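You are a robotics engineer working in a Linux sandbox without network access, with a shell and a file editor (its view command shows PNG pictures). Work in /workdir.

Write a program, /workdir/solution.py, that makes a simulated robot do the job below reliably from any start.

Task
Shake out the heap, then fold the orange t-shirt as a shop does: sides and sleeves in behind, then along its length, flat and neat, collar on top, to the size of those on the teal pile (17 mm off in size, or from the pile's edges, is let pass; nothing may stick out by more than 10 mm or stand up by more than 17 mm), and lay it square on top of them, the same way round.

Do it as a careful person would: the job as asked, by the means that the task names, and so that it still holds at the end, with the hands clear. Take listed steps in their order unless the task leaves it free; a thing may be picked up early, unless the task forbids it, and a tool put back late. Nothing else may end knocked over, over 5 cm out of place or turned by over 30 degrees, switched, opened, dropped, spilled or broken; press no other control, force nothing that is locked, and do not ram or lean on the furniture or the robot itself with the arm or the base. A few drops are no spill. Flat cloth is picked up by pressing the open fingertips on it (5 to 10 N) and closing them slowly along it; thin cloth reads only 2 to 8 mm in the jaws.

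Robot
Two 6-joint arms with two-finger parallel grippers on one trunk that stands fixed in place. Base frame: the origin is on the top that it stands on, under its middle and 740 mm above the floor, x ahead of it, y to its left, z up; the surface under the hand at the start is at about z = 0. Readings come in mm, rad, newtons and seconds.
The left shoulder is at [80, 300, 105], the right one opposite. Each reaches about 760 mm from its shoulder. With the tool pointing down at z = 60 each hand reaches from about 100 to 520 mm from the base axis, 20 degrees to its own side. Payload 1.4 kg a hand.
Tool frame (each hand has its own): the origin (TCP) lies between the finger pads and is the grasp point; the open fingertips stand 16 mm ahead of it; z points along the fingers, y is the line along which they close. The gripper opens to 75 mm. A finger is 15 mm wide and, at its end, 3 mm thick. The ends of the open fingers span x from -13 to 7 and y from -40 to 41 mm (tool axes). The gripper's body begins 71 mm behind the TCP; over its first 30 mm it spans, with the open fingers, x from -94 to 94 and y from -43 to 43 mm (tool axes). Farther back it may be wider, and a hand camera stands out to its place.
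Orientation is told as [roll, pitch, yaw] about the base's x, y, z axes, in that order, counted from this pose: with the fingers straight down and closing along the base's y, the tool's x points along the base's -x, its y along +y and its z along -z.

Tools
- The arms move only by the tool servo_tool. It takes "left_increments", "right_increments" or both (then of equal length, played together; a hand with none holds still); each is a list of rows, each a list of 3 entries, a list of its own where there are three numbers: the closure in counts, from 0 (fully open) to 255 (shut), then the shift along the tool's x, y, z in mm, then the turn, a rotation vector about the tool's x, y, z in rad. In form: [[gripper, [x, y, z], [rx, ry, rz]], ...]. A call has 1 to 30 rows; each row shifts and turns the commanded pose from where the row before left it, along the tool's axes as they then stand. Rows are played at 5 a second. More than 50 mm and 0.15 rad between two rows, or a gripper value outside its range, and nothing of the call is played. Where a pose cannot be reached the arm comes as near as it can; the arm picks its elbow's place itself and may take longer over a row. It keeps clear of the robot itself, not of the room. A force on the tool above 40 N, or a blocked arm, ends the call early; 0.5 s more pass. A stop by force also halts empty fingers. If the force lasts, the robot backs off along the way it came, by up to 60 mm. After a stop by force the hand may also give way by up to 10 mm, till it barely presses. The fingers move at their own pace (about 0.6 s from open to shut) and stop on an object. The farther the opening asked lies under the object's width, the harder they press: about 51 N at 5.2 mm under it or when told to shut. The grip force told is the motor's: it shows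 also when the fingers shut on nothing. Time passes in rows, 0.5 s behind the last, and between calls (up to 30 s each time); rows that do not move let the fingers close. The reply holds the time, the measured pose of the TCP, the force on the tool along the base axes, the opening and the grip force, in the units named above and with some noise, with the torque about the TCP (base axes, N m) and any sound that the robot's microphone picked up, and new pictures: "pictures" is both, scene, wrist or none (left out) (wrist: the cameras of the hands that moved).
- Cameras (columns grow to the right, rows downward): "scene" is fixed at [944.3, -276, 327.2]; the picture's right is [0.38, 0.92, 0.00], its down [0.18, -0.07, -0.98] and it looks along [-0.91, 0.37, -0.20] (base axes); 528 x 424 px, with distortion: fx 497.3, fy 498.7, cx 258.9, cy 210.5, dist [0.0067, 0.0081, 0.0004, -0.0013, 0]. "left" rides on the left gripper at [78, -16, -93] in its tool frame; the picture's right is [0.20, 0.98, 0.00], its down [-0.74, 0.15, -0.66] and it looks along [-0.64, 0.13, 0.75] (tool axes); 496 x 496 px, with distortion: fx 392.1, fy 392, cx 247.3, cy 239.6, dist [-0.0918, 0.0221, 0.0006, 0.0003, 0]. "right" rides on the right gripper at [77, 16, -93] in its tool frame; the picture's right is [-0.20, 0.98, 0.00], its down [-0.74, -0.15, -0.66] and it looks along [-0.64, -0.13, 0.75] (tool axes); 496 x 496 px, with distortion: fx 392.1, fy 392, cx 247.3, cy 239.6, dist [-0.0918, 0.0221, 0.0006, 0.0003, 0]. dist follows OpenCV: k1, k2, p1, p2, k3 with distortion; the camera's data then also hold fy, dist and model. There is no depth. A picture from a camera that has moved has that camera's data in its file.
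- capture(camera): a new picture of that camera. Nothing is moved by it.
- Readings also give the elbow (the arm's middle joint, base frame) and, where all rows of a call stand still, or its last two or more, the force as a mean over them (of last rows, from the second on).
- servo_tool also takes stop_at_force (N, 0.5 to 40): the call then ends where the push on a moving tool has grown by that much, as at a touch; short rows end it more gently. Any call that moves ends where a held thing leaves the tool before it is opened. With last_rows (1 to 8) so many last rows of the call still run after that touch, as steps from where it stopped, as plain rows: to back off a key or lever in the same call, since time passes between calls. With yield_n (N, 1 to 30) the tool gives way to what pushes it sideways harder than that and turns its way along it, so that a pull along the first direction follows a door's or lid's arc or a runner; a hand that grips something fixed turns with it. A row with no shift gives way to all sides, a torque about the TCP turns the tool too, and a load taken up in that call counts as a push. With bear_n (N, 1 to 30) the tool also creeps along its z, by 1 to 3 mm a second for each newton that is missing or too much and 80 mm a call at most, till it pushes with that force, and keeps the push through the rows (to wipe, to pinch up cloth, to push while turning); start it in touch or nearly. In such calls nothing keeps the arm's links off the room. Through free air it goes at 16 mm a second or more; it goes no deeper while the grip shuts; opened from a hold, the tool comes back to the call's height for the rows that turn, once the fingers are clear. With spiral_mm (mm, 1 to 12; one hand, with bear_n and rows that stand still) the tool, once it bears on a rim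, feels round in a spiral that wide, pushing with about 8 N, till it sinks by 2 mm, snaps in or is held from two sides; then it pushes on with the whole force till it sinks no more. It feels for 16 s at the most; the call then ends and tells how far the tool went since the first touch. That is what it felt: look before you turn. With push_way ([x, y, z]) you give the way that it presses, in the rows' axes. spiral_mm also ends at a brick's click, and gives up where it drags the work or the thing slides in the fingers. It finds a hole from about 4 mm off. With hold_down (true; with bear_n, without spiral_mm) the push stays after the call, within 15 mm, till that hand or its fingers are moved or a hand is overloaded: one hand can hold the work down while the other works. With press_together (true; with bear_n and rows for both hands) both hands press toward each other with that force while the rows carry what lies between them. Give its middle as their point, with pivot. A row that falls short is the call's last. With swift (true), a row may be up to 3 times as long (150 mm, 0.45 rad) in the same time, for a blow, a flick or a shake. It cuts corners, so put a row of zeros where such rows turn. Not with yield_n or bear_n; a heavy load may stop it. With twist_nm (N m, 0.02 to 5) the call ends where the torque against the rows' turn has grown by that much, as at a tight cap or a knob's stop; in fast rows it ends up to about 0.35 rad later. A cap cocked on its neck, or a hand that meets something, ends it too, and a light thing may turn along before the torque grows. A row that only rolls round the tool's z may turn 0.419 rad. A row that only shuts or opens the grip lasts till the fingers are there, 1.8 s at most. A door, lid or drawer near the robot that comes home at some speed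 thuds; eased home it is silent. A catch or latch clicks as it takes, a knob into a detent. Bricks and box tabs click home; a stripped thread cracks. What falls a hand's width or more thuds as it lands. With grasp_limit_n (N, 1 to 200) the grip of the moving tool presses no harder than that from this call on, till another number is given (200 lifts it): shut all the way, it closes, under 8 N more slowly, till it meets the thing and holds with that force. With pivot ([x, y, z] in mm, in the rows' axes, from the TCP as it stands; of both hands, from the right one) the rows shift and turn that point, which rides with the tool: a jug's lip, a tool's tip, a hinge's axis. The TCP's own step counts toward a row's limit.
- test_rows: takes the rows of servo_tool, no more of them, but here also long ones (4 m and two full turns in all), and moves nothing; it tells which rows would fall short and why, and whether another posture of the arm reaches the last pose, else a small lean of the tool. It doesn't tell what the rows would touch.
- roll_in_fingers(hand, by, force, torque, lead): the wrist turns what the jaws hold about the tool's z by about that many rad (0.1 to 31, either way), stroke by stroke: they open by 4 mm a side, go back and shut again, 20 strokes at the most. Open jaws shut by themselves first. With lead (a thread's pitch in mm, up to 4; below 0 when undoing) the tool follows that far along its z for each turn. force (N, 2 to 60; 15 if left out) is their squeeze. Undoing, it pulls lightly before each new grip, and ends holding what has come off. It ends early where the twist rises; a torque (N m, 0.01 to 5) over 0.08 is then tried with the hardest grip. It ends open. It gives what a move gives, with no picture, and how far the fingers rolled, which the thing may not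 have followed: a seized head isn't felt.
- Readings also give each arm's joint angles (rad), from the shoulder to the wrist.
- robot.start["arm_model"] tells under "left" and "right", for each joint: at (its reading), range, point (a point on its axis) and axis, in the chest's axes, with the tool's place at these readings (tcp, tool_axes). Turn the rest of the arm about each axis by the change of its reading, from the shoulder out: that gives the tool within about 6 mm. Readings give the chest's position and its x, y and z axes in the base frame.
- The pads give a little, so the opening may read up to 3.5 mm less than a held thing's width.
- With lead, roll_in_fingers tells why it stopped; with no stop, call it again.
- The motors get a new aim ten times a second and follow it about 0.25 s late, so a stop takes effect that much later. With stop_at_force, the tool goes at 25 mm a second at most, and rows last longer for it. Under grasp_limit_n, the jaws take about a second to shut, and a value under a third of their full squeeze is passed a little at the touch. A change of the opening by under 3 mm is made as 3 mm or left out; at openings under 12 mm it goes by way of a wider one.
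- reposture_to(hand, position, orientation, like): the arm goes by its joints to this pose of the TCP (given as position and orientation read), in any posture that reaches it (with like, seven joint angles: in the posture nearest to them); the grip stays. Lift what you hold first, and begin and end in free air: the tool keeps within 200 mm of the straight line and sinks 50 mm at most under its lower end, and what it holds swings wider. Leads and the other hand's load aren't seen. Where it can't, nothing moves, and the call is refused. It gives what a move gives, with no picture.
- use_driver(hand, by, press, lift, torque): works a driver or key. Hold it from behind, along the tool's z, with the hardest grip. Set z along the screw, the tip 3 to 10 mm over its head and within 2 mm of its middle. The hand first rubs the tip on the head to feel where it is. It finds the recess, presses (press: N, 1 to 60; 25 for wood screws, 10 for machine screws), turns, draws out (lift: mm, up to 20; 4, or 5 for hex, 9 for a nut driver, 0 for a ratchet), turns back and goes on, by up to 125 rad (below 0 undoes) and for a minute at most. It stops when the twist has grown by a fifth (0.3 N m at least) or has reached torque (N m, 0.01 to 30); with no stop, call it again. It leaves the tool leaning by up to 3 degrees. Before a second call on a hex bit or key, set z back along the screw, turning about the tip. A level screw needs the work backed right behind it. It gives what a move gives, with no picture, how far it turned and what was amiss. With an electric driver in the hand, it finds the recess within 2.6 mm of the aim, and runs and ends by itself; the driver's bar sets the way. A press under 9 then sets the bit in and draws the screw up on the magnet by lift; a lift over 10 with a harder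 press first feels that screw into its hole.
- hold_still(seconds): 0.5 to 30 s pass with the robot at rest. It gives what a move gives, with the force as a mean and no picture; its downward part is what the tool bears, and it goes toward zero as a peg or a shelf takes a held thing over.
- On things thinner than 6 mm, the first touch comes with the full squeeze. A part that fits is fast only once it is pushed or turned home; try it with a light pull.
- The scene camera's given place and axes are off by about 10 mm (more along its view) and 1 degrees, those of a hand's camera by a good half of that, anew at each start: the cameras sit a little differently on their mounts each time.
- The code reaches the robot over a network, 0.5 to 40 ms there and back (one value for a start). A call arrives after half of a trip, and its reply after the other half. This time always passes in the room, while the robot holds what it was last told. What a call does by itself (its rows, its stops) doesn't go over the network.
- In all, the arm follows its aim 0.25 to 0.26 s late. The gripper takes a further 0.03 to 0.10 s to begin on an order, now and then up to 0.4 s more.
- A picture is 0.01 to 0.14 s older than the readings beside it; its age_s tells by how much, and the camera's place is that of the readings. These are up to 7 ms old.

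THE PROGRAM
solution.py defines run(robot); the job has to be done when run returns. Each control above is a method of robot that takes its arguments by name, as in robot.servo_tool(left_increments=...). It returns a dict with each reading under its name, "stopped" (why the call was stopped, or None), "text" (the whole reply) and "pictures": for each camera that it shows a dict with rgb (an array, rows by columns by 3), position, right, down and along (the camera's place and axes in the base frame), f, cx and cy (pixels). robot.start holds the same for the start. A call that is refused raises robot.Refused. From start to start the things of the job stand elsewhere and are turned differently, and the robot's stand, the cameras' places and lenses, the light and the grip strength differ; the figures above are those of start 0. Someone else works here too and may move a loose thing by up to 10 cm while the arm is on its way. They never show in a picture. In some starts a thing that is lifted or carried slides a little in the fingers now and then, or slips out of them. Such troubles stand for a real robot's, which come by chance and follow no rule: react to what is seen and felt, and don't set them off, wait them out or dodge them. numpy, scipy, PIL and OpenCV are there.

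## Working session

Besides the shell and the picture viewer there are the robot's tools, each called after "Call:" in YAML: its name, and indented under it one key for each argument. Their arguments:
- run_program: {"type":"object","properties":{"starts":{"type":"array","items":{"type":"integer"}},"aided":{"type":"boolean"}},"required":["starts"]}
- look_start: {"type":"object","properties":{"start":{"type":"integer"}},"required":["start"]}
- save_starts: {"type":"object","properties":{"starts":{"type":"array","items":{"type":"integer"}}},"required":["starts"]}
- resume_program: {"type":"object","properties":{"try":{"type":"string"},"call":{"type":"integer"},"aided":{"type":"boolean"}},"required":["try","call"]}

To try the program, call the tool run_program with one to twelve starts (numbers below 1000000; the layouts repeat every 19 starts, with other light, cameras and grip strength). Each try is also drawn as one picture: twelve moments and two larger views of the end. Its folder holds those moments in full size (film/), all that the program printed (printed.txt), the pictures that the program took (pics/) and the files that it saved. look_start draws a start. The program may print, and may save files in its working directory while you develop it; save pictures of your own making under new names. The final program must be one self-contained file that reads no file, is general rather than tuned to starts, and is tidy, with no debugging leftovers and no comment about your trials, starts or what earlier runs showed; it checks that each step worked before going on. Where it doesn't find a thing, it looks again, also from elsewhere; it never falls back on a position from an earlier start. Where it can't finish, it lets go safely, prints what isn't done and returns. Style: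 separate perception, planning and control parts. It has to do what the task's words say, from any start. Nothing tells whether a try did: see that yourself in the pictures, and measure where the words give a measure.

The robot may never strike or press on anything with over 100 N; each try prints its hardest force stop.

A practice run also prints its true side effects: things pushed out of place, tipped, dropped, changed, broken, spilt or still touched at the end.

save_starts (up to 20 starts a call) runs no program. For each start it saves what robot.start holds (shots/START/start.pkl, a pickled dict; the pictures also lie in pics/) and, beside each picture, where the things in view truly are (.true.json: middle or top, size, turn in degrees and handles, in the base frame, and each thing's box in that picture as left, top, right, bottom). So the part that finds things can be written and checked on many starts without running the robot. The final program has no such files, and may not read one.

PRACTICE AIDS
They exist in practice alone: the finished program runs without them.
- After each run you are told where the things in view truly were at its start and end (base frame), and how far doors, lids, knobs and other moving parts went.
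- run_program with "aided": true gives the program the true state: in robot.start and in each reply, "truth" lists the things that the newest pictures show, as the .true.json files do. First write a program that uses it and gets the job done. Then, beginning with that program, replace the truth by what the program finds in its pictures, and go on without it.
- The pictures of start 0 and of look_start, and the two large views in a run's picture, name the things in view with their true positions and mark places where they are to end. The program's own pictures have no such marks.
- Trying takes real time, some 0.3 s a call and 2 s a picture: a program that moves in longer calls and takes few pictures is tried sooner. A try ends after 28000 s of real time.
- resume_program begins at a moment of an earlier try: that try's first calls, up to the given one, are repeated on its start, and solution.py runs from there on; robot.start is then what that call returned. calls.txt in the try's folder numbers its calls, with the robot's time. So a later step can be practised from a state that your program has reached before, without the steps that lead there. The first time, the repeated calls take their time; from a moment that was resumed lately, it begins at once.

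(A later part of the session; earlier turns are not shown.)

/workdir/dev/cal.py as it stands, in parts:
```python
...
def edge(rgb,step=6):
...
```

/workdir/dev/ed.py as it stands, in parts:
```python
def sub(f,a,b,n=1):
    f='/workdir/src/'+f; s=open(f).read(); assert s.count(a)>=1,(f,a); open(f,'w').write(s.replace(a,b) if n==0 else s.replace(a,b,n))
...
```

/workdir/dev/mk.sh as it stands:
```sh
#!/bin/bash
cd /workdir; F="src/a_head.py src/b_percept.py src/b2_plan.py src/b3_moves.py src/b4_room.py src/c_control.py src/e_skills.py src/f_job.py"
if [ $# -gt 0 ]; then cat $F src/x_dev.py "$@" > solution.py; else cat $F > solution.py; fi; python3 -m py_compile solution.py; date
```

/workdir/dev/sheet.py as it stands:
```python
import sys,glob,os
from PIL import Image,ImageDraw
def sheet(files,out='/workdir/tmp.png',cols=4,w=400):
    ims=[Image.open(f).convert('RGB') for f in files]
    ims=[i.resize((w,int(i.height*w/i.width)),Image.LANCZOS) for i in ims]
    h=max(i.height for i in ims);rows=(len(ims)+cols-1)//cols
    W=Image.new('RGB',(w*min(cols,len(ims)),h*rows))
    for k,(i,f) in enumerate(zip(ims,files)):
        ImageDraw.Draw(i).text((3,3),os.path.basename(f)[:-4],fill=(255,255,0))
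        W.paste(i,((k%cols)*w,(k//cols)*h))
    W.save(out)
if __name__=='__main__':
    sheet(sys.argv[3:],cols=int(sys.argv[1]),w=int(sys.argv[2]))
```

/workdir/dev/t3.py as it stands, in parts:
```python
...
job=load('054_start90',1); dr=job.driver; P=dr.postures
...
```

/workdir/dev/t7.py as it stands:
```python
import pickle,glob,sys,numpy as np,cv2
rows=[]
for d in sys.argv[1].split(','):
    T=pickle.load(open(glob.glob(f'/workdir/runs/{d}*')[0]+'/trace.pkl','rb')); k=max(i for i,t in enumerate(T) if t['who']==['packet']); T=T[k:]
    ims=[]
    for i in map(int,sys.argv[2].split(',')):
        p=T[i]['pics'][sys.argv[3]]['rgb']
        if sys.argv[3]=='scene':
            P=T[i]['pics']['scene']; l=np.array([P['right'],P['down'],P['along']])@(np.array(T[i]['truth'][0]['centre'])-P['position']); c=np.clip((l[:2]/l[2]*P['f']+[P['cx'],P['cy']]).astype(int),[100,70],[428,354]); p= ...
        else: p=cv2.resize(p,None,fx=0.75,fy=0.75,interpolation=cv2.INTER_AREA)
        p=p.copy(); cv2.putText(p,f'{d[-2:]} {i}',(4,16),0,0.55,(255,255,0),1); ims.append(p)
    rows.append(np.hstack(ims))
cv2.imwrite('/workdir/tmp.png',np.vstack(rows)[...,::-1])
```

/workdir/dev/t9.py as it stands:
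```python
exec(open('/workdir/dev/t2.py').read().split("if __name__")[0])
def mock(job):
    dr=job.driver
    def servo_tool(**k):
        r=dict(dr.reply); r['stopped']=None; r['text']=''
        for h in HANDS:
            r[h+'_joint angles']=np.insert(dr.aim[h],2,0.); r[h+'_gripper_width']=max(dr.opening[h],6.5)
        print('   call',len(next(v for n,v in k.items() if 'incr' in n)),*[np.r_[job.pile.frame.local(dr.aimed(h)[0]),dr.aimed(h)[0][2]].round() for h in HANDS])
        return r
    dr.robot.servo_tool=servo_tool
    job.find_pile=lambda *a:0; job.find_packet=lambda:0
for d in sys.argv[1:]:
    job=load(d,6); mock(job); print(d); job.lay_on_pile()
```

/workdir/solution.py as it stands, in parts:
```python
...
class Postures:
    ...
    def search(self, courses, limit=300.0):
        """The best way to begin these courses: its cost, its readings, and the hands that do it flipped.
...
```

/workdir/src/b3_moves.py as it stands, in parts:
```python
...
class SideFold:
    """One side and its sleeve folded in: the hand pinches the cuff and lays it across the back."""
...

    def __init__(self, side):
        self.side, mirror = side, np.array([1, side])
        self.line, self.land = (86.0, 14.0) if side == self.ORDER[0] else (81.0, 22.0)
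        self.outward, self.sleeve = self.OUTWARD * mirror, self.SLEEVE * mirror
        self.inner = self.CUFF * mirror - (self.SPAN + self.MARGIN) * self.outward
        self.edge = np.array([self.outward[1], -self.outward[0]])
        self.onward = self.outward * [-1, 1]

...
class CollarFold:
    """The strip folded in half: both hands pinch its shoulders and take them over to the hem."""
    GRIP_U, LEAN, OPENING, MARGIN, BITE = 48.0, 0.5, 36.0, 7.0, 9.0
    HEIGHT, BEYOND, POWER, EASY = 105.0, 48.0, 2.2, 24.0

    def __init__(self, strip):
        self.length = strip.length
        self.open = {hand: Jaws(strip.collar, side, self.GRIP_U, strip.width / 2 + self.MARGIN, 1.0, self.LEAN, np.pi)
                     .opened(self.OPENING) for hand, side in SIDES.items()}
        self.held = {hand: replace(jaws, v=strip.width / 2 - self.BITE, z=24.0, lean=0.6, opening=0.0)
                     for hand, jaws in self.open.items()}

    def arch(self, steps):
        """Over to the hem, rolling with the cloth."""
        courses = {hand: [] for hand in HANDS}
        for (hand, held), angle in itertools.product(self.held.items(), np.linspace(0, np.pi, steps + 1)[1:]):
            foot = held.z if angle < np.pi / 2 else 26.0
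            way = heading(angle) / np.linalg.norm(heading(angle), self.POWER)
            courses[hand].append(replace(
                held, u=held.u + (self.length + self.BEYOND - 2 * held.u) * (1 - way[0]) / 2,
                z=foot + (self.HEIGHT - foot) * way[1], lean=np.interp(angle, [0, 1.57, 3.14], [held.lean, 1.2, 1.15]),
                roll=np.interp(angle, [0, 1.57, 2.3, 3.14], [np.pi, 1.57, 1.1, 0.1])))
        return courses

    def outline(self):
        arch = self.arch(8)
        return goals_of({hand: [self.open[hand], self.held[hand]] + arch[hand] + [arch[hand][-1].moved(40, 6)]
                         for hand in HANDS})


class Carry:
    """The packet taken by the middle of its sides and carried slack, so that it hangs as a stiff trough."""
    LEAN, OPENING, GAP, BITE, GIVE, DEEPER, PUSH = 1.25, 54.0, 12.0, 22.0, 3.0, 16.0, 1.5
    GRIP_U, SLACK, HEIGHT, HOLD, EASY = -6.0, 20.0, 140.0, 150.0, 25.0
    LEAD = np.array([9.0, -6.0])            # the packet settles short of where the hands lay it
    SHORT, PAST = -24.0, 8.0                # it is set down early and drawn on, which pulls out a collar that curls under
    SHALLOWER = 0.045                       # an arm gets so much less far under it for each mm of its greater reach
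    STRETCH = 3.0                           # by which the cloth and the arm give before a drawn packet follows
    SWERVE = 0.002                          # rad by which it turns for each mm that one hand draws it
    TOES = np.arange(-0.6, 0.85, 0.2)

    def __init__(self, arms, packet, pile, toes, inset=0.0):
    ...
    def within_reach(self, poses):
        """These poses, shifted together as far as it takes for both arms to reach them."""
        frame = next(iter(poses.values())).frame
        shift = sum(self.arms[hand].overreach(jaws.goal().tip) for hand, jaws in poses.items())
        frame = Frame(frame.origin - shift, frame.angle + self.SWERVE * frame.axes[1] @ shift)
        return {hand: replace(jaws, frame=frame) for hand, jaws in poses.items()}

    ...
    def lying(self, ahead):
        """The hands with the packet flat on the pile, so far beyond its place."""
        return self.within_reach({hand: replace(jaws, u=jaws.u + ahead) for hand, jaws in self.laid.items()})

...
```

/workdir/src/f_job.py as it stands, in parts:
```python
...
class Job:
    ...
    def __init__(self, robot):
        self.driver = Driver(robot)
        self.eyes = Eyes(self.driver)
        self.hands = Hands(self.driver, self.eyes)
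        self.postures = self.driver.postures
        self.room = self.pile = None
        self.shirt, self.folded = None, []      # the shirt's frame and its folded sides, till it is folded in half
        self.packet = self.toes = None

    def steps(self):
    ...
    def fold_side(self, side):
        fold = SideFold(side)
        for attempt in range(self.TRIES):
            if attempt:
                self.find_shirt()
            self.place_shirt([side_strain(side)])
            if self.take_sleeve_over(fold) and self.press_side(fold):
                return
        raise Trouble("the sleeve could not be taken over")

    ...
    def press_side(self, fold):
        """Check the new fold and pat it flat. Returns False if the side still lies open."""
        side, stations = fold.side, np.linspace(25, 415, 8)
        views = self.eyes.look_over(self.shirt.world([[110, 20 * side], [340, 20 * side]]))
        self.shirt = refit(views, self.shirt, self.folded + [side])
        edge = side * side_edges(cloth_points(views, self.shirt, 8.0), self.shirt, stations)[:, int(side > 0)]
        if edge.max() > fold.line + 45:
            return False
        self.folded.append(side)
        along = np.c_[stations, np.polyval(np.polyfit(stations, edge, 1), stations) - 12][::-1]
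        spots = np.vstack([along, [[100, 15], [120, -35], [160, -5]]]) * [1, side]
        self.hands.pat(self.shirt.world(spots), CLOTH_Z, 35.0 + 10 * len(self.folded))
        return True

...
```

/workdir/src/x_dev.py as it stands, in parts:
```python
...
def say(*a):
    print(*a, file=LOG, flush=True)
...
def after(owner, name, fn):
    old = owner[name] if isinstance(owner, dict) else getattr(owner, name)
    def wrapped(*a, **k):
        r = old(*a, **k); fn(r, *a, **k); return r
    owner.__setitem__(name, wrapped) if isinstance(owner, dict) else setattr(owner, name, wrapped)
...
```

```bash
cd /workdir && python3 dev/t7.py 060_start91,060_start92,060_start79,060_start86 8,9,10,11 scene
```

```text
(no output)
```

View /workdir/tmp.png

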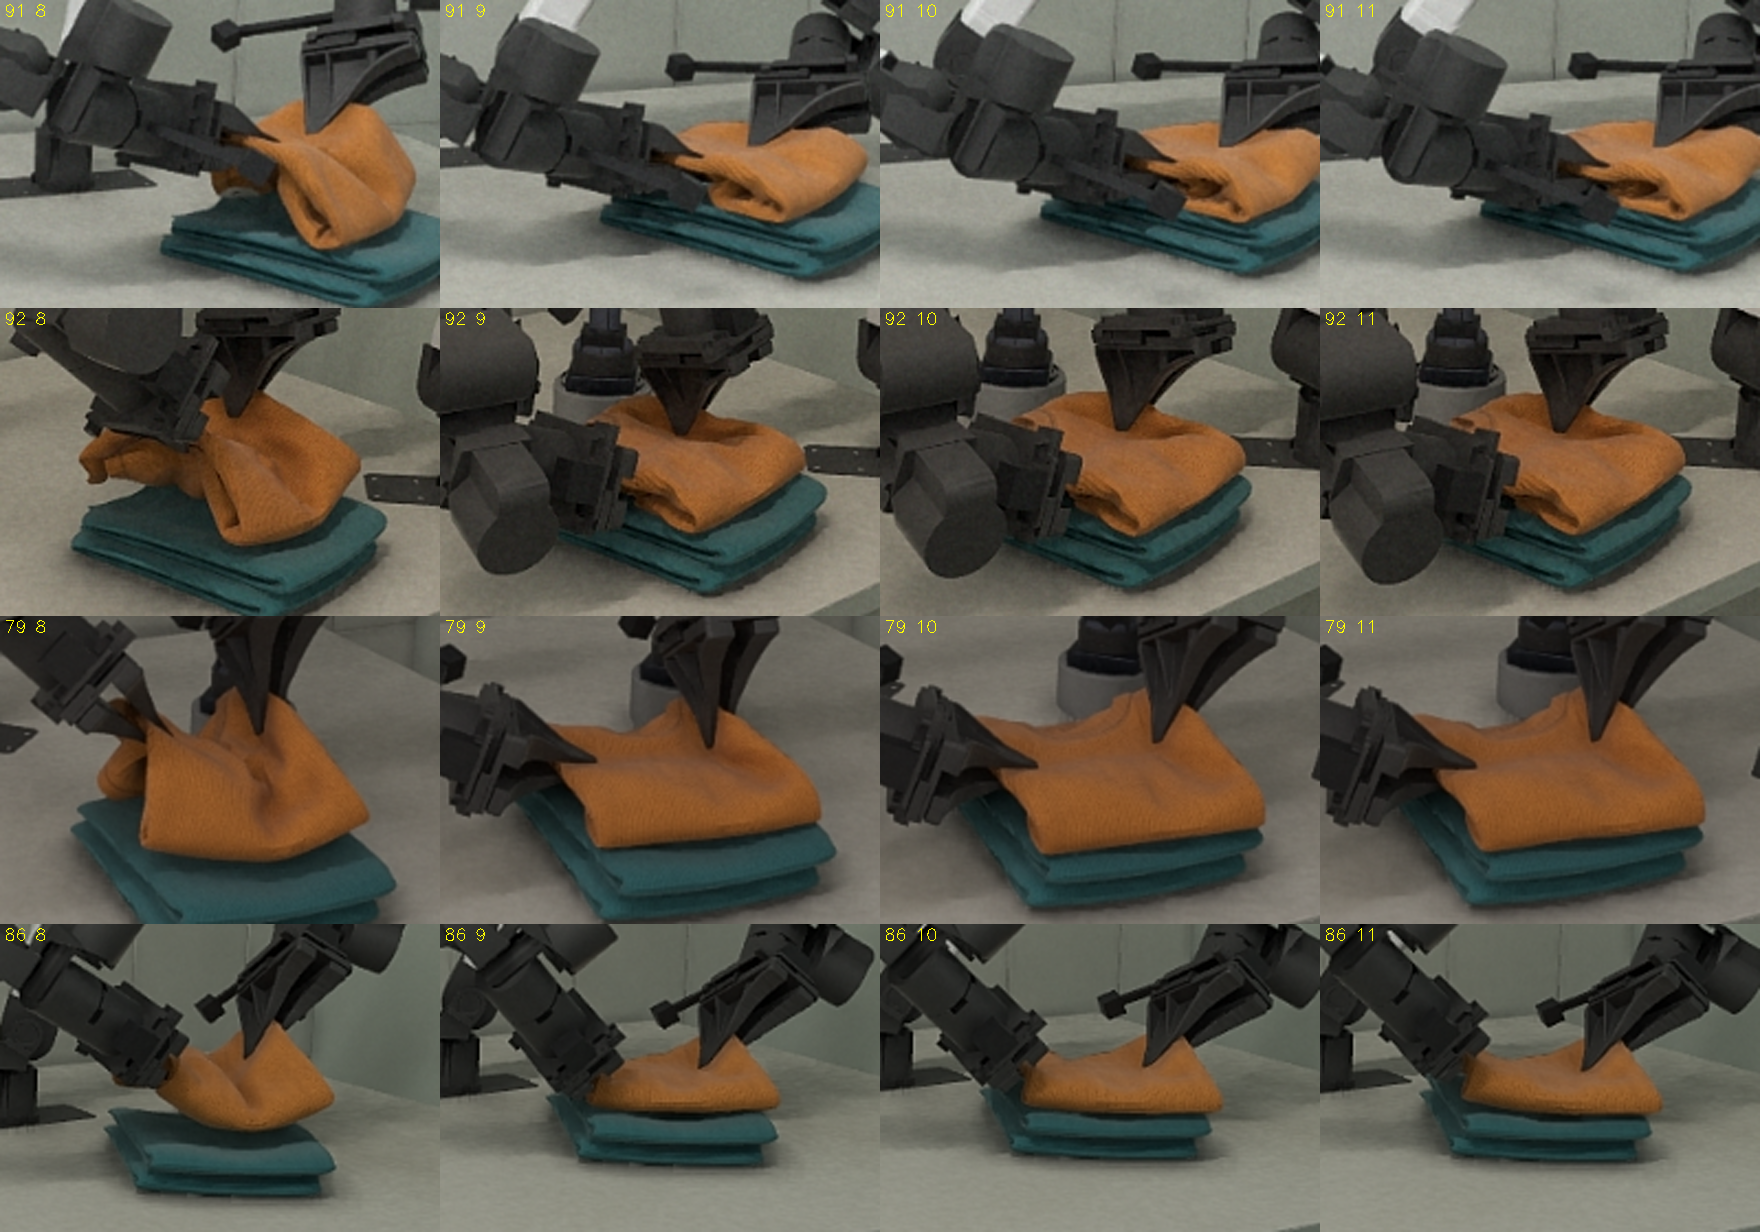

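```bash
cd /workdir && for d in runs/060*; do echo $d $(grep "R shirt" $d/log.txt | grep "\[-1, 1\]" | head -1 | sed 's/.*\[-1, 1\]//') $(grep "R strip" $d/log.txt | tail -1 | sed 's/.*) //'); done; for d in runs/055*; do echo $d $(grep "R shirt" $d/log.txt | grep "\[-1, 1\]" | head -1 | sed 's/.*\[-1, 1\]//') $(grep "R strip" $d/log.txt | tail -1 | sed 's/.*) //'); done; cat src/b4_room.py; python3 dev/sheet.py 6 320 $(for s in 91 79 92 86 90 88 59 62 63 74 76 77; do ls runs/060_start$s/v*_shirt.png | tail -1; done)
```

```text
runs/060_start59 [(-84, 90), (-84, 88), (-84, 86), (-84, 82), (-84, 82), (-86, 84), (-84, 84)] 434x172
runs/060_start62 [(-88, 86), (-86, 84), (-85, 84), (-83, 80), (-81, 84), (-81, 86), (-81, 84)] 437x170
runs/060_start63 [(-80, 90), (-79, 90), (-85, 86), (-87, 84), (-87, 86), (-87, 88), (-83, 92)] 436x170
runs/060_start74 [(-84, 88), (-85, 88), (-85, 86), (-87, 84), (-89, 84), (-87, 86), (-81, 86)] 435x174
runs/060_start76 [(-90, 90), (-90, 88), (-88, 86), (-83, 82), (-83, 82), (-83, 82), (-79, 80)] 434x178
runs/060_start77 [(-82, 90), (-81, 90), (-85, 86), (-87, 84), (-89, 86), (-87, 90), (-81, 92)] 436x172
runs/060_start79 [(-72, 80), (-73, 82), (-79, 82), (-81, 82), (-81, 82), (-81, 84), (-79, 84)] 436x150
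runs/060_start86 [(-84, 90), (-84, 90), (-88, 88), (-90, 86), (-86, 88), (-87, 86), (-84, 86)] 433x174
runs/060_start88 [(-86, 84), (-86, 84), (-84, 84), (-85, 84), (-87, 86), (-85, 84), (-81, 84)] 436x172
runs/060_start90 [(-82, 84), (-82, 86), (-84, 86), (-84, 82), (-83, 82), (-81, 82), (-79, 82)] 424x168
runs/060_start91 [(-90, 94), (-90, 92), (-91, 90), (-95, 88), (-97, 90), (-97, 90), (-93, 90)] 434x184
runs/060_start92 [(-83, 90), (-83, 86), (-84, 82), (-80, 82), (-76, 82), (-72, 84), (-68, 82)] 434x170
runs/055_start63 [(-84, 92), (-84, 88), (-86, 86), (-82, 82), (-84, 82), (-84, 80), (-82, 78)] 433x174
runs/055_start76 [(-92, 88), (-92, 90), (-88, 86), (-84, 84), (-84, 84), (-86, 84), (-86, 79)] 434x182
runs/055_start77 [(-82, 85), (-84, 88), (-86, 88), (-84, 81), (-84, 81), (-84, 83), (-82, 83)] 432x172
runs/055_start79 [(-86, 85), (-84, 86), (-83, 84), (-81, 84), (-82, 84), (-82, 84), (-82, 84)] 436x168
runs/055_start80 [(-80, 86), (-82, 88), (-84, 84), (-81, 82), (-83, 82), (-83, 82), (-81, 82)] 436x170
runs/055_start84 [(-86, 86), (-86, 86), (-85, 86), (-84, 82), (-83, 84), (-85, 84), (-85, 84)] 438x172
runs/055_start85 [(-86, 82), (-84, 84), (-81, 82), (-79, 82), (-79, 82), (-79, 78), (-75, 80)] 436x168
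runs/055_start86 [(-84, 86), (-83, 86), (-85, 86), (-81, 84), (-85, 84), (-85, 86), (-83, 86)] 433x172
runs/055_start88 [(-80, 84), (-84, 86), (-85, 86), (-85, 82), (-83, 84), (-85, 86), (-85, 86)] 435x170
runs/055_start90 [(-86, 94), (-83, 94), (-85, 86), (-83, 82), (-83, 82), (-81, 82), (-77, 78)] 430x178
runs/055_start91 [(-90, 94), (-90, 92), (-92, 90), (-90, 88), (-90, 90), (-94, 90), (-90, 90)] 432x182
runs/055_start92 [(-84, 90), (-84, 88), (-84, 84), (-80, 81), (-76, 81), (-72, 83), (-68, 81)] 434x172


# ---------------------------------------------------------------- planning: where the cloth should lie

class Room:
    """Finds places for the cloth: on the table, clear of the robot and the pile, and handy for the arms."""
    PLATE = np.array([[-40, -98], [40, -98], [40, 0], [40, 98], [-40, 98]])
    OVERHANG, CLEAR = 30.0, 8.0

    def __init__(self, arms, shirt):
        self.postures = Postures(arms, body_gap=30.0)
        pole = Postures.POLE[0, :2] + 45 * heading(np.linspace(-1.5, 1.5, 7)).T
        self.robot = np.vstack([pole] + [arm.foot + self.PLATE for arm in arms.values()])
        self.table, self.pile = np.vstack([self.robot, shirt.world(OUTLINE)]), None

    def set_pile(self, pile):
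        """The table is known to reach all round the robot, the pile and the shirt's first place."""
        corners = pile.frame.world(pile.outline * 1.02)
        self.pile = np.vstack(np.linspace(corners, np.roll(corners, 1, 0), 6))
        self.table = cv2.convexHull(np.float32(np.vstack([self.table, corners])))[:, 0].astype(float)
        self.postures.obstacles = pile_as_balls(pile)

    def holds(self, frame, outline, from_robot, from_pile):
        if nearest_edge(frame.world(outline), self.table)[0].max() > self.OVERHANG:
            return False
        return all(cv2.pointPolygonTest(np.float32(outline), point, True) < -clear
                   for points, clear in ((self.robot, from_robot), (self.pile, from_pile))
                   for point in frame.local(points).tolist())

    def best_place(self, frame, outline, angles, shifts, strains, limit, from_pile=CLEAR):
        """The frame in which the greatest of the strains and the way there are least; None if all pass the limit."""
        corners, middle = frame.world(outline), (outline.min(0) + outline.max(0)) / 2
        places = [Frame(frame.world(middle) + shift, frame.angle + angle).at(-middle)
                  for *shift, angle in itertools.product(shifts, shifts, angles)]
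        efforts = np.array([0.15 * np.linalg.norm(place.world(outline) - corners, axis=1).mean() for place in places])
        best, lowest = None, np.inf
        for k in np.argsort(efforts):
            bound = min(limit, lowest - efforts[k] - 3)
            if bound <= 0:
                break
            halfway = frame.toward(places[k], 2)[1]
            if self.holds(places[k], outline, self.CLEAR, from_pile) and self.holds(halfway, outline, -20.0, -20.0):
                strain = worst_strain(strains, self.postures, places[k], bound)
                if strain < bound:
                    best, lowest = places[k], strain + efforts[k]
        return best


def side_strain(side):
    """A strain tells how much more a move costs, with the cloth in some frame, than where it is easy."""
    return lambda postures, shirt, limit: SideFold(side).plan(postures, shirt, limit + SideFold.EASY)[0] - SideFold.EASY


def collar_strain(length, width, middle=0.0):
    def strain(postures, frame, limit):
        outline = CollarFold(Piece(frame.at([middle, 0]), length, width)).outline()
        return postures.search(outline, limit + CollarFold.EASY)[0] - CollarFold.EASY
    return strain


def carry_strain(packet, pile, toes):
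    def strain(postures, frame, limit):
        outline = Carry(postures.arms, replace(packet, frame=frame), pile, toes).outline()
        return postures.search(outline, limit + Carry.EASY)[0] - Carry.EASY
    return strain


def tolerant(strain, angle):
    """The strain that is left if the cloth ends up turned by this much either way."""
    def either_way(postures, frame, limit):
        first = strain(postures, frame.at([0, 0], angle), limit)
        return first if first >= limit else max(first, strain(postures, frame.at([0, 0], -angle), limit))
    return either_way


def worst_strain(strains, postures, frame, limit):
    worst = 0.0
    for strain in strains:
        if worst < limit:
            worst = max(worst, strain(postures, frame, limit))
    return worst


def plan_slide(postures, piece, end, z):
    """How a piece is best taken to another frame: pulled by two hands, or else by one that leads it."""
    start, inner = piece.frame, np.array([piece.length, piece.width]) / 2 - 40
    way = start.toward(end, 2)[1].axes @ (end.origin - start.origin)
    options = []
    if piece.length < 300:                  # the fingers stand on its two ridges, not in the groove between them
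        options += [(20 * abs(lag - 0.2), {hand: (np.zeros(2), np.pi / 2 - lag * np.sign(end.angle - start.angle))})
                    for hand in HANDS for lag in (0.0, 0.2, 0.45)]
    else:
        points = [inner * (u, v) for u in (-0.8, -0.3, 0.3, 1) for v in ((-1, 1) if piece.width > 250 else (0,))]
        for pair in itertools.permutations(points, 2):
            if np.linalg.norm(pair[0] - pair[1]) > 200:
                pulled = cv2.convexHull(np.float32([*pair, *(point - 10 * way for point in pair)]))
                pushed = [min(0, cv2.pointPolygonTest(pulled, corner, True)) for corner in piece.outline.tolist()]
                options += [(0.2 * np.linalg.norm(pushed), dict(zip(HANDS, zip(pair, (line, line)))))
                            for line in (0.0, np.pi / 2)]
        moment = (end.angle - start.angle) * (piece.length ** 2 + piece.width ** 2) / 12
        for point in itertools.product(*np.linspace(-inner, inner, 9).T):
            astray = abs(point[0] * way[1] - point[1] * way[0] - moment) - 0.4 * way @ point
            options += [(170 + 0.5 * astray / max(np.linalg.norm(way), 1.0), {hand: (np.array(point), 0.0)})
                        for hand in HANDS]
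    best, lowest = None, np.inf
    for penalty, presses in sorted(options, key=lambda option: option[0]):
        if penalty < lowest:
            slide = Slide(start, end, presses, z)
            cost = postures.search(slide.outline(), 40.0)[0]
            if cost < 40 and cost + penalty < lowest:
                best, lowest = slide, cost + penalty
    return best
```

View /workdir/tmp.png

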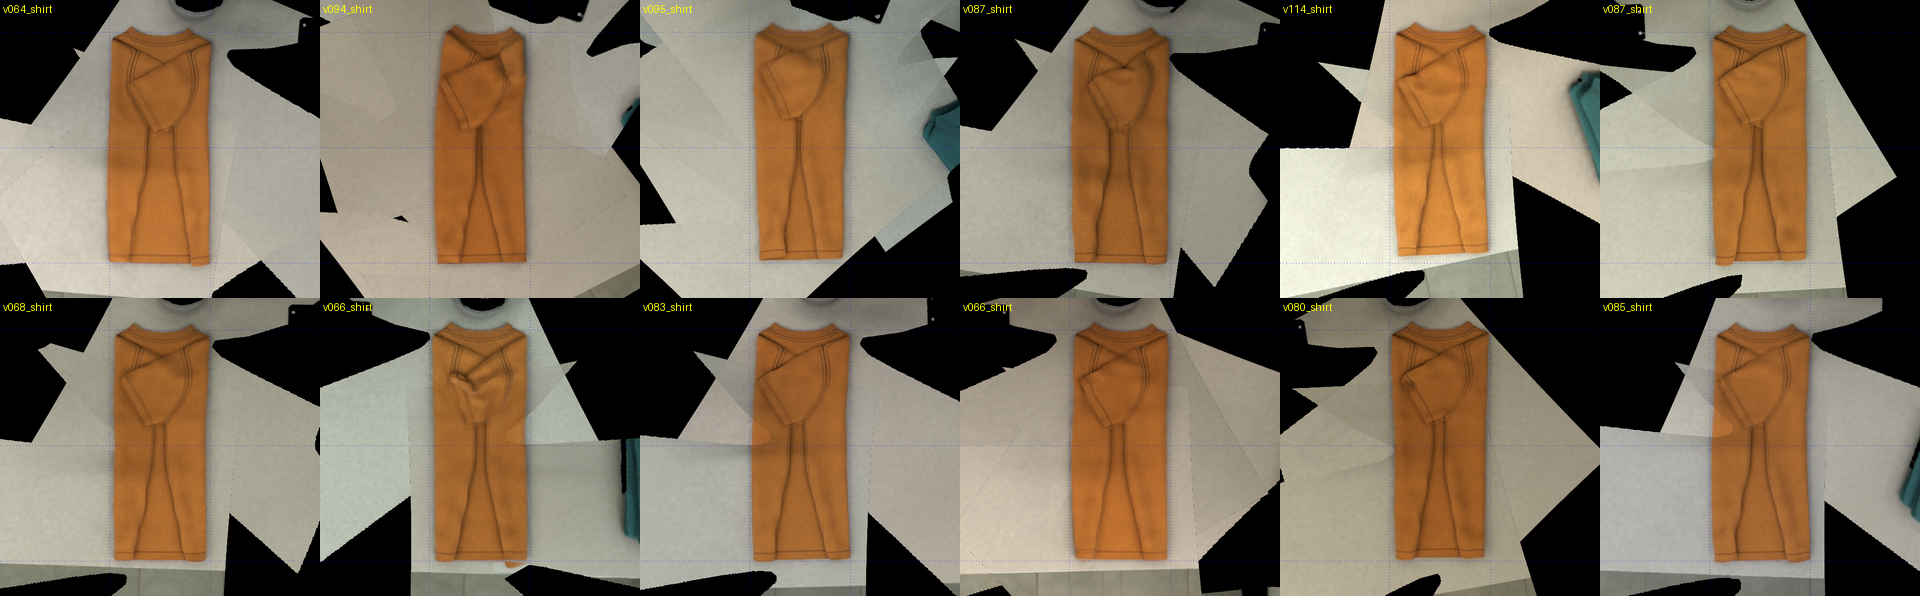

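```bash
cd /workdir && for s in 91 76 79; do echo == $s; sed -n '/R == step 1/,/R == step 4/p' runs/060_start$s/log.txt | grep -E "^R|pinch|take_sleeve|let_go" | grep -v "look_from" | cut -c1-230; done; grep -h "R calibrated" runs/05[245]*/log.txt | wc -l; grep "R calibrated" runs/05[245]*/log.txt; grep -m1 "R pile" runs/060*/log.txt
```

```text
== 91
R == step 1 laying the shirt out within reach at call 9 t 12 real 15
R shirt 18 (86,-56,0.07) [] 
R   shirt own [[431, 165, 2], [431, -167, 2], [84, -253, 3], [84, 251, 3]] corners [[431, -167], [431, 165], [84, 251], [84, -253]] neck [-3. -1.] top 8.0 open 1.0
R == step 2 folding in a side and its sleeve at call 18 t 25 real 35
R   plan ['fold_side', 'run'] 14 ['right']
R   sleeve [-6. -1.] 0.0 0.95
  [21] move<descend<pinch           t=33.9 real=45 r aim[ 205.6 -280.1   16. ] off[-0.3 -0.3  1.1] z[-31 -22 -92] F[ 0.1 -1.   0.7] e=2.21 w=29.4 
  [22] move<pinch<take_sleeve_over  t=34.6 real=47 r aim[ 205.8 -279.9    2. ] off[-1.6 -1.1  5.6] z[-34 -25 -91] F[-0.6  0.   4.2] e=2.20 w=29.4 
  [23] move<pinch<take_sleeve_over  t=35.6 real=52 r aim[ 221.  -270.3  -13.3] off[-14.6  -9.6  19.4] z[-34 -25 -91] F[ 0.9 -0.1  9.9] e=2.20 w=29.4 
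  [24] move<pinch<take_sleeve_over  t=37.5 real=65 r aim[ 209.9 -250.4  -17.3] off[-13.6 -20.   23.9] z[-39 -33 -86] F[ 1.2 -0.9  9.1] e=2.17 w=4.9 
R   pinch 24 [74.9, 4.9]
  [25] follow<take_sleeve_over<fold_side t=41.3 real=94 r aim[169.  -15.2  14. ] off[ 2.9 -2.6  2.7] z[-56 -16 -82] F[-0.8 -1.6 -0.1] e=1.56 w=2.8 
  [26] let_go<take_sleeve_over<fold_side t=42.4 real=100 r aim[169.  -15.2  14. ] off[ 2.2 -2.1  2.9] z[-56 -16 -81] F[-0.5  0.2  0.9] e=1.56 w=33.9 
  [27] follow<let_go<take_sleeve_over t=44.2 real=107 r aim[183.4  11.3  79.1] off[ 1.1  1.2 -2. ] z[-58  10 -81] F[1.3 0.3 0.6] e=1.54 w=33.9 
R == step 3 folding in a side and its sleeve at call 38 t 79 real 228
R   plan ['fold_side', 'run'] 7 []
R   sleeve [-6. -1.] 0.0 0.94
  [41] move<descend<pinch           t=83.9 real=235 r aim[172.3 178.7  16. ] off[-0.1 -0.4 -0.6] z[-26  15 -95] F[ 0.4 -1.5  0.8] e=1.05 w=28.7 
  [42] move<pinch<take_sleeve_over  t=84.7 real=239 r aim[172.3 179.    2. ] off[2.6 2.6 8.1] z[-28  18 -94] F[-0.4  0.5  0.9] e=1.08 w=28.7 
  [43] move<pinch<take_sleeve_over  t=85.6 real=245 r aim[177.4 161.2 -29.6] off[-3.1 16.2 31.8] z[-29  16 -94] F[-0.2 -0.7  7.2] e=1.10 w=28.7 
  [44] move<pinch<take_sleeve_over  t=87.5 real=264 r aim[165.4 141.7 -25.6] off[ 1.9 26.1 27.7] z[-19  15 -97] F[1.6 2.  7.2] e=1.24 w=4.2 
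R   pinch 44 [74.9, 4.2]
  [45] follow<take_sleeve_over<fold_side t=91.3 real=315 r aim[174.9 -94.6  22. ] off[2.  1.  0.6] z[-52  39 -77] F[ 2.  -0.2 -0.2] e=2.07 w=3.8 
  [46] let_go<take_sleeve_over<fold_side t=92.4 real=330 r aim[174.9 -94.6  22. ] off[1.6 0.4 0.2] z[-52  38 -76] F[-0.3  0.5  0.5] e=2.07 w=33.9 
  [47] follow<let_go<take_sleeve_over t=94.2 real=342 r aim[ 192.7 -118.8   87. ] off[-1.8 -0.  -3.4] z[-53  39 -75] F[ 0.1  0.1 -1.5] e=1.91 w=33.9 
R == step 4 folding the shirt along its length at call 57 t 128 real 507
== 76
R == step 1 laying the shirt out within reach at call 9 t 12 real 15
R shirt 18 (90,53,-0.21) [] 
R   shirt own [[432, 167, 2], [434, -165, 2], [87, -253, 3], [86, 252, 3]] corners [[432, 167], [86, 252], [87, -253], [434, -165]] neck [-2. -1.] top 8.0 open 1.0
R slide 18 (302,9,-0.21) -> (303,10,-0.11) {'left': ([-142.0, 126.0], 0.0), 'right': ([177.0, -126.0], 0.0)}
R   plan ['slide', 'slide_to'] 0 ['right']
R shirt 34 (88,42,-0.14) [] 
R   shirt own [[432, 168, 2], [433, -166, 3], [87, -252, 2], [86, 251, 2]] corners [[432, 168], [86, 251], [87, -252], [433, -166]] neck [-1. -1.] top 7.0 open 1.0
R == step 2 folding in a side and its sleeve at call 34 t 58 real 94
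R   plan ['fold_side', 'run'] 10 ['left']
R   sleeve [2. 1.] 0.0 0.94
  [38] move<descend<pinch           t=67.7 real=102 l aim[ 164.9 -201.3   16. ] off[-0.5  0.   2.6] z[-33 -16 -93] F[-0.4 -0.4  0.6] e=0.80 w=29.0 
  [39] move<pinch<take_sleeve_over  t=68.4 real=105 l aim[ 165.2 -201.4    2. ] off[ 0.3 -2.   6. ] z[-36 -18 -91] F[ 1.3 -2.4  0.5] e=0.83 w=29.0 
  [40] move<pinch<take_sleeve_over  t=69.4 real=110 l aim[ 172.7 -186.   -32.4] off[ -7.5 -16.   35. ] z[-36 -17 -92] F[-0.6  0.3  7.2] e=0.84 w=29.0 
  [41] move<pinch<take_sleeve_over  t=71.4 real=121 l aim[ 162.5 -165.3  -28.4] off[ -1.8 -27.9  30.7] z[-27 -18 -95] F[ 1.2 -1.8  8.1] e=1.04 w=3.8 
R   pinch 41 [3.8, 75.1]
  [42] follow<take_sleeve_over<fold_side t=75.4 real=155 l aim[180.1  62.9  14. ] off[ 0.2 -0.4  2.8] z[-59 -30 -75] F[1.1 0.2 1.5] e=1.85 w=3.8 
  [43] let_go<take_sleeve_over<fold_side t=76.5 real=166 l aim[180.1  62.9  14. ] off[-1.5 -1.8  5. ] z[-60 -31 -74] F[ 1.  -0.9  2.7] e=1.85 w=33.6 
  [44] follow<let_go<take_sleeve_over t=78.3 real=177 l aim[199.7  85.6  79. ] off[-2.7  0.1 -3.2] z[-60 -31 -74] F[-1.4  0.7  0.1] e=1.72 w=33.6 
R == step 3 folding in a side and its sleeve at call 54 t 111 real 344
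R   plan ['fold_side', 'run'] 8 []
R   sleeve [-2. -8.] 0.0 0.95
  [58] move<descend<pinch           t=118.0 real=355 l aim[227.7 250.9  16. ] off[ 0.7 -1.2  2.6] z[-10   8 -99] F[-0.7  0.2  0.8] e=2.23 w=29.0 
  [59] move<pinch<take_sleeve_over  t=118.8 real=360 l aim[227.3 251.8   2. ] off[ 2.  -1.   3.7] z[-11  10 -99] F[ 0.4 -0.4  5.6] e=2.24 w=29.0 
  [60] move<pinch<take_sleeve_over  t=119.7 real=372 l aim[234.3 246.4  -6.7] off[-4.1  3.3 11.6] z[-11  10 -99] F[-0.7 -0.5 10.8] e=2.24 w=29.0 
  [61] move<pinch<take_sleeve_over  t=121.7 real=394 l aim[223.7 226.7  -9.4] off[-2.2 14.4 14.9] z[-16  21 -97] F[ 1.3  0.7 10.6] e=2.19 w=4.3 
R   pinch 61 [4.3, 74.8]
  [62] follow<take_sleeve_over<fold_side t=125.5 real=436 l aim[169.6 -10.4  22. ] off[1.  1.7 2.2] z[-32  22 -92] F[0.  1.5 0.2] e=1.47 w=4.1 
  [63] let_go<take_sleeve_over<fold_side t=126.6 real=448 l aim[169.6 -10.4  22. ] off[1.  1.6 1.2] z[-32  22 -92] F[-0.5  0.9 -0.4] e=1.47 w=34.2 
  [64] follow<let_go<take_sleeve_over t=128.4 real=460 l aim[181.7 -37.8  86.8] off[-0.  -2.6 -1.7] z[-32  -1 -95] F[ 1.5 -1.6  1. ] e=1.40 w=34.2 
R == step 4 folding the shirt along its length at call 75 t 164 real 622
== 79
R == step 1 laying the shirt out within reach at call 9 t 10 real 13
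R shirt 20 (259,-503,0.80) [] 
R   shirt own [[434, 167, 2], [432, -166, 2], [85, -251, 3], [88, 255, 3]] corners [[432, -166], [434, 167], [88, 255], [85, -251]] neck [-1.  3.] top 10.0 open 1.0
R slide 20 (411,-348,0.80) -> (431,-348,0.80) {'left': ([177.0, 126.0], 0.0), 'right': ([-142.0, -126.0], 0.0)}
R   plan ['slide', 'slide_to'] 10 []
R shirt 38 (268,-501,0.79) [] 
R   shirt own [[434, 167, 2], [432, -165, 2], [86, -250, 3], [87, 254, 2]] corners [[432, -165], [434, 167], [87, 254], [86, -250]] neck [-1.  1.] top 9.0 open 1.0
R == step 2 folding in a side and its sleeve at call 38 t 86 real 155
R   plan ['fold_side', 'run'] 8 ['right']
R   sleeve [-6. 17.] 0.0 0.85
  [42] move<descend<pinch           t=95.6 real=164 r aim[ 492.7 -578.    16. ] off[0.2 0.1 5.2] z[ -3 -28 -96] F[-1.5  0.5 -0.6] e=0.69 w=29.4 
  [43] move<pinch<take_sleeve_over  t=96.3 real=167 r aim[ 492.6 -578.     2. ] off[1.1 1.4 3.6] z[ -3 -23 -97] F[-1.  1.  0.] e=0.66 w=29.4 
  [44] move<pinch<take_sleeve_over  t=97.2 real=174 r aim[ 487.3 -565.3  -29.4] off[ 6.1 -9.8 33.1] z[ -3 -21 -98] F[-1.   0.8  6.9] e=0.65 w=29.4 
  [45] move<pinch<take_sleeve_over  t=99.2 real=192 r aim[ 466.  -563.6  -25.1] off[19.7 -9.3 27.5] z[   3   -8 -100] F[1.6 1.4 8. ] e=0.79 w=4.3 
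R   pinch 45 [74.9, 4.3]
  [46] follow<take_sleeve_over<fold_side t=103.0 real=228 r aim[ 311.4 -414.1   14. ] off[2.7 0.5 3. ] z[  9 -62 -78] F[0.8 0.4 1.5] e=2.10 w=4.0 
  [47] let_go<take_sleeve_over<fold_side t=104.1 real=238 r aim[ 311.4 -414.1   14. ] off[2.1 0.1 2.2] z[  9 -63 -77] F[-1.   0.   1.2] e=2.10 w=34.0 
  [48] follow<let_go<take_sleeve_over t=105.8 real=249 r aim[ 304.7 -384.9   79. ] off[-0.8  1.2 -4.8] z[  8 -63 -77] F[ 0.5 -0.6 -0.6] e=1.96 w=34.0 
R == step 3 folding in a side and its sleeve at call 57 t 138 real 458
R   plan ['fold_side', 'run'] 11 []
R   sleeve [-5.  0.] 0.0 0.93
  [60] move<descend<pinch           t=141.3 real=464 r aim[ 178.5 -262.6   16. ] off[ 1.  -0.2  2.3] z[-41  -9 -91] F[-0.2 -0.3  0. ] e=2.11 w=29.0 
  [61] move<pinch<take_sleeve_over  t=142.1 real=469 r aim[ 177.7 -262.4    2. ] off[-0.5 -0.5  5.5] z[-42  -9 -90] F[ 1.8 -0.3  3.8] e=2.13 w=29.0 
  [62] move<pinch<take_sleeve_over  t=143.0 real=480 r aim[ 201.1 -256.8  -16.2] off[-21.3  -5.8  22.1] z[-41  -9 -91] F[ 0.1  0.6 10.9] e=2.12 w=29.0 
  [63] move<pinch<take_sleeve_over  t=145.2 real=506 r aim[ 205.9 -279.8  -15.8] off[-27.5   4.1  21.4] z[-44  -6 -90] F[-0.6  1.9  9.2] e=2.13 w=4.0 
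R   pinch 63 [74.9, 4.0]
  [64] follow<take_sleeve_over<fold_side t=148.9 real=546 r aim[ 357.7 -469.7   22. ] off[-2.   3.8  1.1] z[-35 -30 -89] F[-0.3 -0.1 -0.1] e=1.48 w=4.0 
  [65] let_go<take_sleeve_over<fold_side t=150.1 real=556 r aim[ 357.7 -469.7   22. ] off[-0.2  3.5  0.5] z[-34 -30 -89] F[-0.5  0.4  0.9] e=1.48 w=34.0 
  [66] follow<let_go<take_sleeve_over t=151.8 real=570 r aim[ 386.7 -476.1   86.6] off[ 0.9  1.  -3.9] z[-21 -54 -82] F[ 0.4  0.5 -1.6] e=1.44 w=34.0 
R == step 4 folding the shirt along its length at call 75 t 186 real 733
12
runs/052_start59/log.txt:R calibrated (85,-34,0.03) 0.32
runs/052_start60/log.txt:R calibrated (257,-502,0.79) 0.35
runs/052_start62/log.txt:R calibrated (75,1,0.04) 0.35
runs/052_start63/log.txt:R calibrated (95,-74,0.00) 0.35
runs/052_start64/log.txt:R calibrated (75,35,-0.09) 0.32
runs/052_start67/log.txt:R calibrated (96,-102,0.16) 0.32
runs/052_start68/log.txt:R calibrated (99,-86,-0.01) 0.33
runs/052_start69/log.txt:R calibrated (94,14,-0.11) 0.3
runs/052_start70/log.txt:R calibrated (102,-44,-0.10) 0.32
runs/052_start73/log.txt:R calibrated (354,-510,1.00) 0.34
runs/052_start74/log.txt:R calibrated (81,-2,0.01) 0.32
runs/052_start75/log.txt:R calibrated (345,-492,0.97) 0.28
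runs/060_start59/log.txt:R pile 9 (336,417,-0.23) 235x190 [([2.0, -1.0], -0.6), ([-7.0, -3.0], -3.6)]
runs/060_start62/log.txt:R pile 9 (351,368,0.05) 233x188 [([1.0, -2.0], -0.7), ([-9.0, -7.0], -2.7)]
runs/060_start63/log.txt:R pile 9 (398,426,-0.00) 228x190 [([-2.0, -2.0], -1.0), ([-12.0, -4.0], -3.0)]
runs/060_start74/log.txt:R pile 9 (345,418,-0.31) 233x187 [([-1.0, -2.0], 0.0), ([-9.0, -6.0], -3.0)]
runs/060_start76/log.txt:R pile 9 (335,462,-0.24) 232x190 [([-0.0, -0.0], -0.5), ([-9.0, -3.0], -2.5)]
runs/060_start77/log.txt:R pile 9 (359,360,-0.30) 234x188 [([2.0, -1.0], -0.7), ([-7.0, -6.0], -3.7)]
runs/060_start79/log.txt:R pile 9 (251,55,0.75) 226x187 [([0.0, 2.0], -0.9), ([-9.0, 2.0], -2.9)]
runs/060_start86/log.txt:R pile 9 (297,389,-0.44) 232x187 [([5.0, 0.0], -1.6), ([-1.0, -7.0], -3.6)]
runs/060_start88/log.txt:R pile 9 (401,514,-0.27) 228x188 [([-0.0, -3.0], -1.5), ([-10.0, -6.0], -3.5)]
runs/060_start90/log.txt:R pile 9 (389,286,0.13) 229x190 [([-3.0, 1.0], 0.7), ([-15.0, -7.0], -2.3)]
runs/060_start91/log.txt:R pile 9 (343,422,0.57) 229x191 [([-5.0, -1.0], -0.6), ([-12.0, -2.0], -3.6)]
runs/060_start92/log.txt:R pile 9 (222,78,1.04) 229x193 [([-3.0, 2.0], 0.1), ([-16.0, -8.0], -2.9)]
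```

```bash
cd /workdir && python3 - <<'E'
import glob,re,collections,numpy as np
D=collections.defaultdict(list)
for d in sorted(glob.glob('runs/0[4-6]*')):
    try: s=open(d+'/solution.py').read(); l=open(d+'/log.txt').read()
    except: continue
    m=re.search(r'self.line, self.land = \(([\d.]+), \S+ if side == self.ORDER\[0\] else \(([\d.]+)',s)
    st=re.findall(r'R strip \S+ (\d+)x(\d+)',l); n=int(d.split('start')[1])
    p=re.findall(r'R packet \d+ \S+ (\d+)x(\d+)',l)
    f=re.findall(r'R FINAL box u (\S+) (\S+) v (\S+) (\S+)',l)
    if st and m and p: D[n%19].append('%s/%d:%s %s>%s>%s'%(d[5:8],n,'' if (m.group(1),m.group(2))==('86.0','81.0') else m.groups(),st[0][1],'x'.join(p[-1]),'%.0fx%.0f'%(float(f[-1][1])-float(f[-1][0]),float(f[-1][3])-float(f[-1][2])) if f else '-'))
for k in sorted(D): print(k,' | '.join(D[k]))
E
```

```text
0 040/0: 172>227x195>218x200 | 040/19: 178>220x184>222x195 | 053/76: 176>219x186>- | 054/76: 174>227x184>214x194 | 055/76: 182>225x187>224x192 | 060/76: 178>224x184>224x189
1 040/1: 172>221x190>225x189 | 049/1: 172>225x184>230x192 | 053/77: 176>222x184>- | 054/77: 172>220x182>220x188 | 055/77: 172>217x188>222x194 | 060/77: 172>228x184>228x189
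2 040/21: 172>217x185>220x189 | 052/59: 172>223x187>228x189 | 060/59: 172>224x186>230x195
3 046/22: 169>218x183>226x184 | 049/22: 170>222x184>225x188 | 052/60: 172>227x181>228x184 | 053/79: 172>224x183>- | 054/79: 168>221x178>222x186 | 055/79: 170>226x182>228x186 | 060/79: 156>216x183>222x198
4 040/4: 172>220x180>220x196 | 046/23: 174>224x188>230x198 | 049/23: 172>225x185>228x196 | 053/80: 170>214x178>- | 054/80: 166>224x175>219x189 | 055/80: 170>226x178>220x186
5 040/24: 174>218x186>224x192 | 046/43: 170>224x186>225x188 | 049/43: 174>224x184>230x194 | 052/62: 170>226x184>214x189 | 060/62: 170>225x180>226x189
6 052/63: 180>222x188>224x200 | 055/63: 174>222x186>207x189 | 060/63: 170>226x182>220x190
7 040/7: 172>216x186>212x192 | 049/7: 170>220x186>214x192 | 052/64: 166>224x176>220x182
8 040/8: 172>218x183>222x195 | 049/8: 170>232x182>230x189 | 053/84: 170>228x180>- | 054/84: 172>224x178>224x195 | 055/84: 172>226x182>228x188
9 040/9: 170>224x180>228x192 | 053/85: 170>221x174>- | 054/85: 168>221x177>222x184 | 055/85: 168>226x172>226x183
10 046/48: 174>218x188>222x200 | 049/48: 170>214x178>218x184 | 052/67: 182>219x189>228x195 | 053/86: 182>217x189>- | 054/86: 182>217x188>225x194 | 055/86: 172>218x178>224x182 | 060/86: 174>218x184>219x195
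11 049/49: 174>224x184>224x192 | 052/68: 178>223x184>230x192
12 040/12: 180>218x190>225x200 | 046/31: 176>220x187>232x201 | 049/31: 160>226x183>238x195 | 052/69: 166>226x177>230x194 | 053/88: 170>222x181>- | 054/88: 168>224x178>220x184 | 055/88: 170>223x180>219x192 | 060/88: 172>224x180>225x194
13 052/70: 170>226x178>234x184
14 046/52: 162>222x176>220x183 | 053/90: 170>219x178>- | 055/90: 180>216x187>222x189 | 060/90: 168>217x177>219x186
15 040/15: 172>221x185>225x196 | 053/91: 168>226x178>- | 054/91: 174>227x184>222x190 | 055/91: 182>226x191>224x206 | 060/91: 184>229x190>212x206
16 046/35: 166>226x182>230x188 | 046/54: 166>223x180>225x196 | 049/35: 170>230x184>228x192 | 052/73: 174>224x182>226x198 | 053/92: 176>220x186>- | 054/92: 176>228x183>228x195 | 055/92: 172>215x184>220x192 | 060/92: 172>226x182>225x190
17 046/55: 176>222x184>228x195 | 052/74: 166>224x180>219x192 | 060/74: 174>228x184>226x196
18 049/37: 174>218x176>226x195 | 049/56: 168>225x180>231x190 | 052/75: 170>214x186>226x189 | 053/94: 170>222x182>- | 054/94: 172>215x188>224x192
```

```bash
cd /workdir && grep -n "def shirt_outline" -A14 src/b_percept.py; python3 - <<'E'
exec(open('/workdir/dev/ed.py').read())
f='b3_moves.py'
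sub(f,"HEIGHT, BEYOND, POWER, EASY = 105.0, 48.0,","HEIGHT, BEYOND, POWER, EASY = 105.0, 55.0,")
sub(f,"GRIP_U, SLACK, HEIGHT, HOLD, EASY = -6.0,","GRIP_U, SLACK, HEIGHT, HOLD, EASY = 3.0,")
sub(f,'''        """The hands with the packet flat on the pile, so far beyond its place."""
        return self.within_reach({hand: replace(jaws, u=jaws.u + ahead) for hand, jaws in self.laid.items()})''',
'''        """The hands with the packet flat on the pile, so far beyond its place, and the fingers just clear of the pile."""
        return self.within_reach({hand: replace(jaws, u=jaws.u + ahead, z=jaws.z + 3) for hand, jaws in self.laid.items()})''')
sub(f,'''    def __init__(self, side):
        self.side, mirror = side, np.array([1, side])
        self.line, self.land = (86.0, 14.0) if side == self.ORDER[0] else (81.0, 22.0)
''','''    def __init__(self, side, excess=0.0):
        """Where the other side came out too wide by some excess, this one makes up for half of that."""
        self.side, mirror = side, np.array([1, side])
        self.line, self.land = (84.5, 14.0) if side == self.ORDER[0] else (79.5 - np.clip(excess / 2, -5, 5), 22.0)
''')
f='f_job.py'
sub(f,"        self.packet = self.toes = None\n","        self.excess = 0.0                       # by which the side that was folded last came out too wide\n        self.packet = self.toes = None\n")
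sub(f,"        fold = SideFold(side)\n","        fold = SideFold(side, self.excess)\n")
sub(f,"        self.folded.append(side)\n","        self.folded.append(side)\n        self.excess = edge[:3].mean() - fold.line\n")
E
cat >> src/x_dev.py <<'E'
after(Job, 'press_side', lambda r, job, fold: say('R   side', r, round(fold.line, 1), round(job.excess, 1)))
E
dev/mk.sh; python3 dev/t9.py 055_start88 | tail -8; grep -n "def side_edges" -A16 src/b_percept.py; cat dev/t3.py | head -30
```

```text
13:def shirt_outline(folded=()):
14-    """The shirt's outline with these of its sides (1 toward +v, -1 toward -v) folded in."""
15-    plus, minus = (FOLDED_HALF if side in folded else PATTERN for side in (1, -1))
16-    return np.vstack([plus, [[0, 0]], minus[::-1] * [1, -1]])
17-
18-
19-OUTLINE = shirt_outline()
20-
21-
22-def grown(mask, pixels):
23-    return cv2.dilate(mask.astype(np.uint8), np.ones((2 * pixels + 1,) * 2, np.uint8)) > 0
24-
25-
26-def cleaned(mask, pixels):
27-    return cv2.morphologyEx(mask.astype(np.uint8), cv2.MORPH_OPEN, np.ones((pixels, pixels), np.uint8)) > 0
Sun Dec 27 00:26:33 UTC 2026
   call 22 [-25. -11. 140.] [-10. -94. 140.]
   call 6 [-25. -11. 102.] [-10. -94. 102.]
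   call 7 [-24.  26.  63.] [ -9. -97.  63.]
   call 8 [ 7. 25. 63.] [ 23. -97.  63.]
   call 3 [ 0. 27. 60.] [ 15. -95.  60.]
   call 11 [ 0. 27. 60.] [  25. -140.  148.]
   call 6 [ 9. 62. 60.] [  25. -140.  148.]
   call 11 [-24.  93. 148.] [  25. -140.  148.]
361:def side_edges(points, frame, stations):
362-    """How far the points reach toward -v and +v at each of these values of u."""
363-    uv = frame.local(points)
364-    cuts = [uv[np.abs(uv[:, 0] - u) < 5, 1] for u in stations]
365-    return np.array([[cut.min(), cut.max()] if len(cut) else [0.0, 0.0] for cut in cuts])
366-
367-
368-def fit_piece(points, angle):
369-    """The rectangle, at about this angle, whose sides follow those of the points and whose ends bound them."""
370-    frame = Frame(points.mean(0), angle)
371-    for _ in range(3):
372-        first, last = np.percentile(frame.local(points)[:, 0], [0.1, 99.5])
373-        stations = first + (last - first) * np.linspace(0.14, 0.88, 15)
374-        edges = side_edges(points, frame, stations)
375-        slope, offset = np.polyfit(stations - (first + last) / 2, edges.mean(1), 1)
376-        frame = frame.at([(first + last) / 2, offset], np.arctan(slope))
377-    return Piece(frame, last - first, float(np.median(edges[:, 1] - edges[:, 0])))
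exec(open('/workdir/dev/t2.py').read().split("if __name__")[0])
job=load('054_start90',1); dr=job.driver; P=dr.postures
for h in HANDS: print(h, dr.arms[h].errors.round(3))
def tb(h,q):
    arm=dr.arms[h]; b=Body(arm,q); R,s=arm.correction(arm.posture(q)); return b.balls, b.balls@R.T+s
def show(a,b):
    for k in (0,1):
        L,Rr=tb('left',a)[k],tb('right',b)[k]
        D=np.linalg.norm(L[:,None]-Rr,axis=2)-Body.RADII[:,None]-Body.RADII
        o=np.argsort(D.ravel())[:4]
        print(k,[(np.unravel_index(i,D.shape)[0].item(),np.unravel_index(i,D.shape)[1].item(),round(D.ravel()[i])) for i in o])
    print(dr.arms['left'].true_pose(a)[0],dr.arms['right'].true_pose(b)[0]); print(np.c_[np.arange(21),tb('left',a)[0],tb('right',b)[0],Body.RADII].round()[7:])
a=np.array([0.6,0.85,0.61,1.28,1.69,0.24]); b=np.array([1.04,0.21,1.6,1.199,1.635,-1.429])
show(a,b)
```

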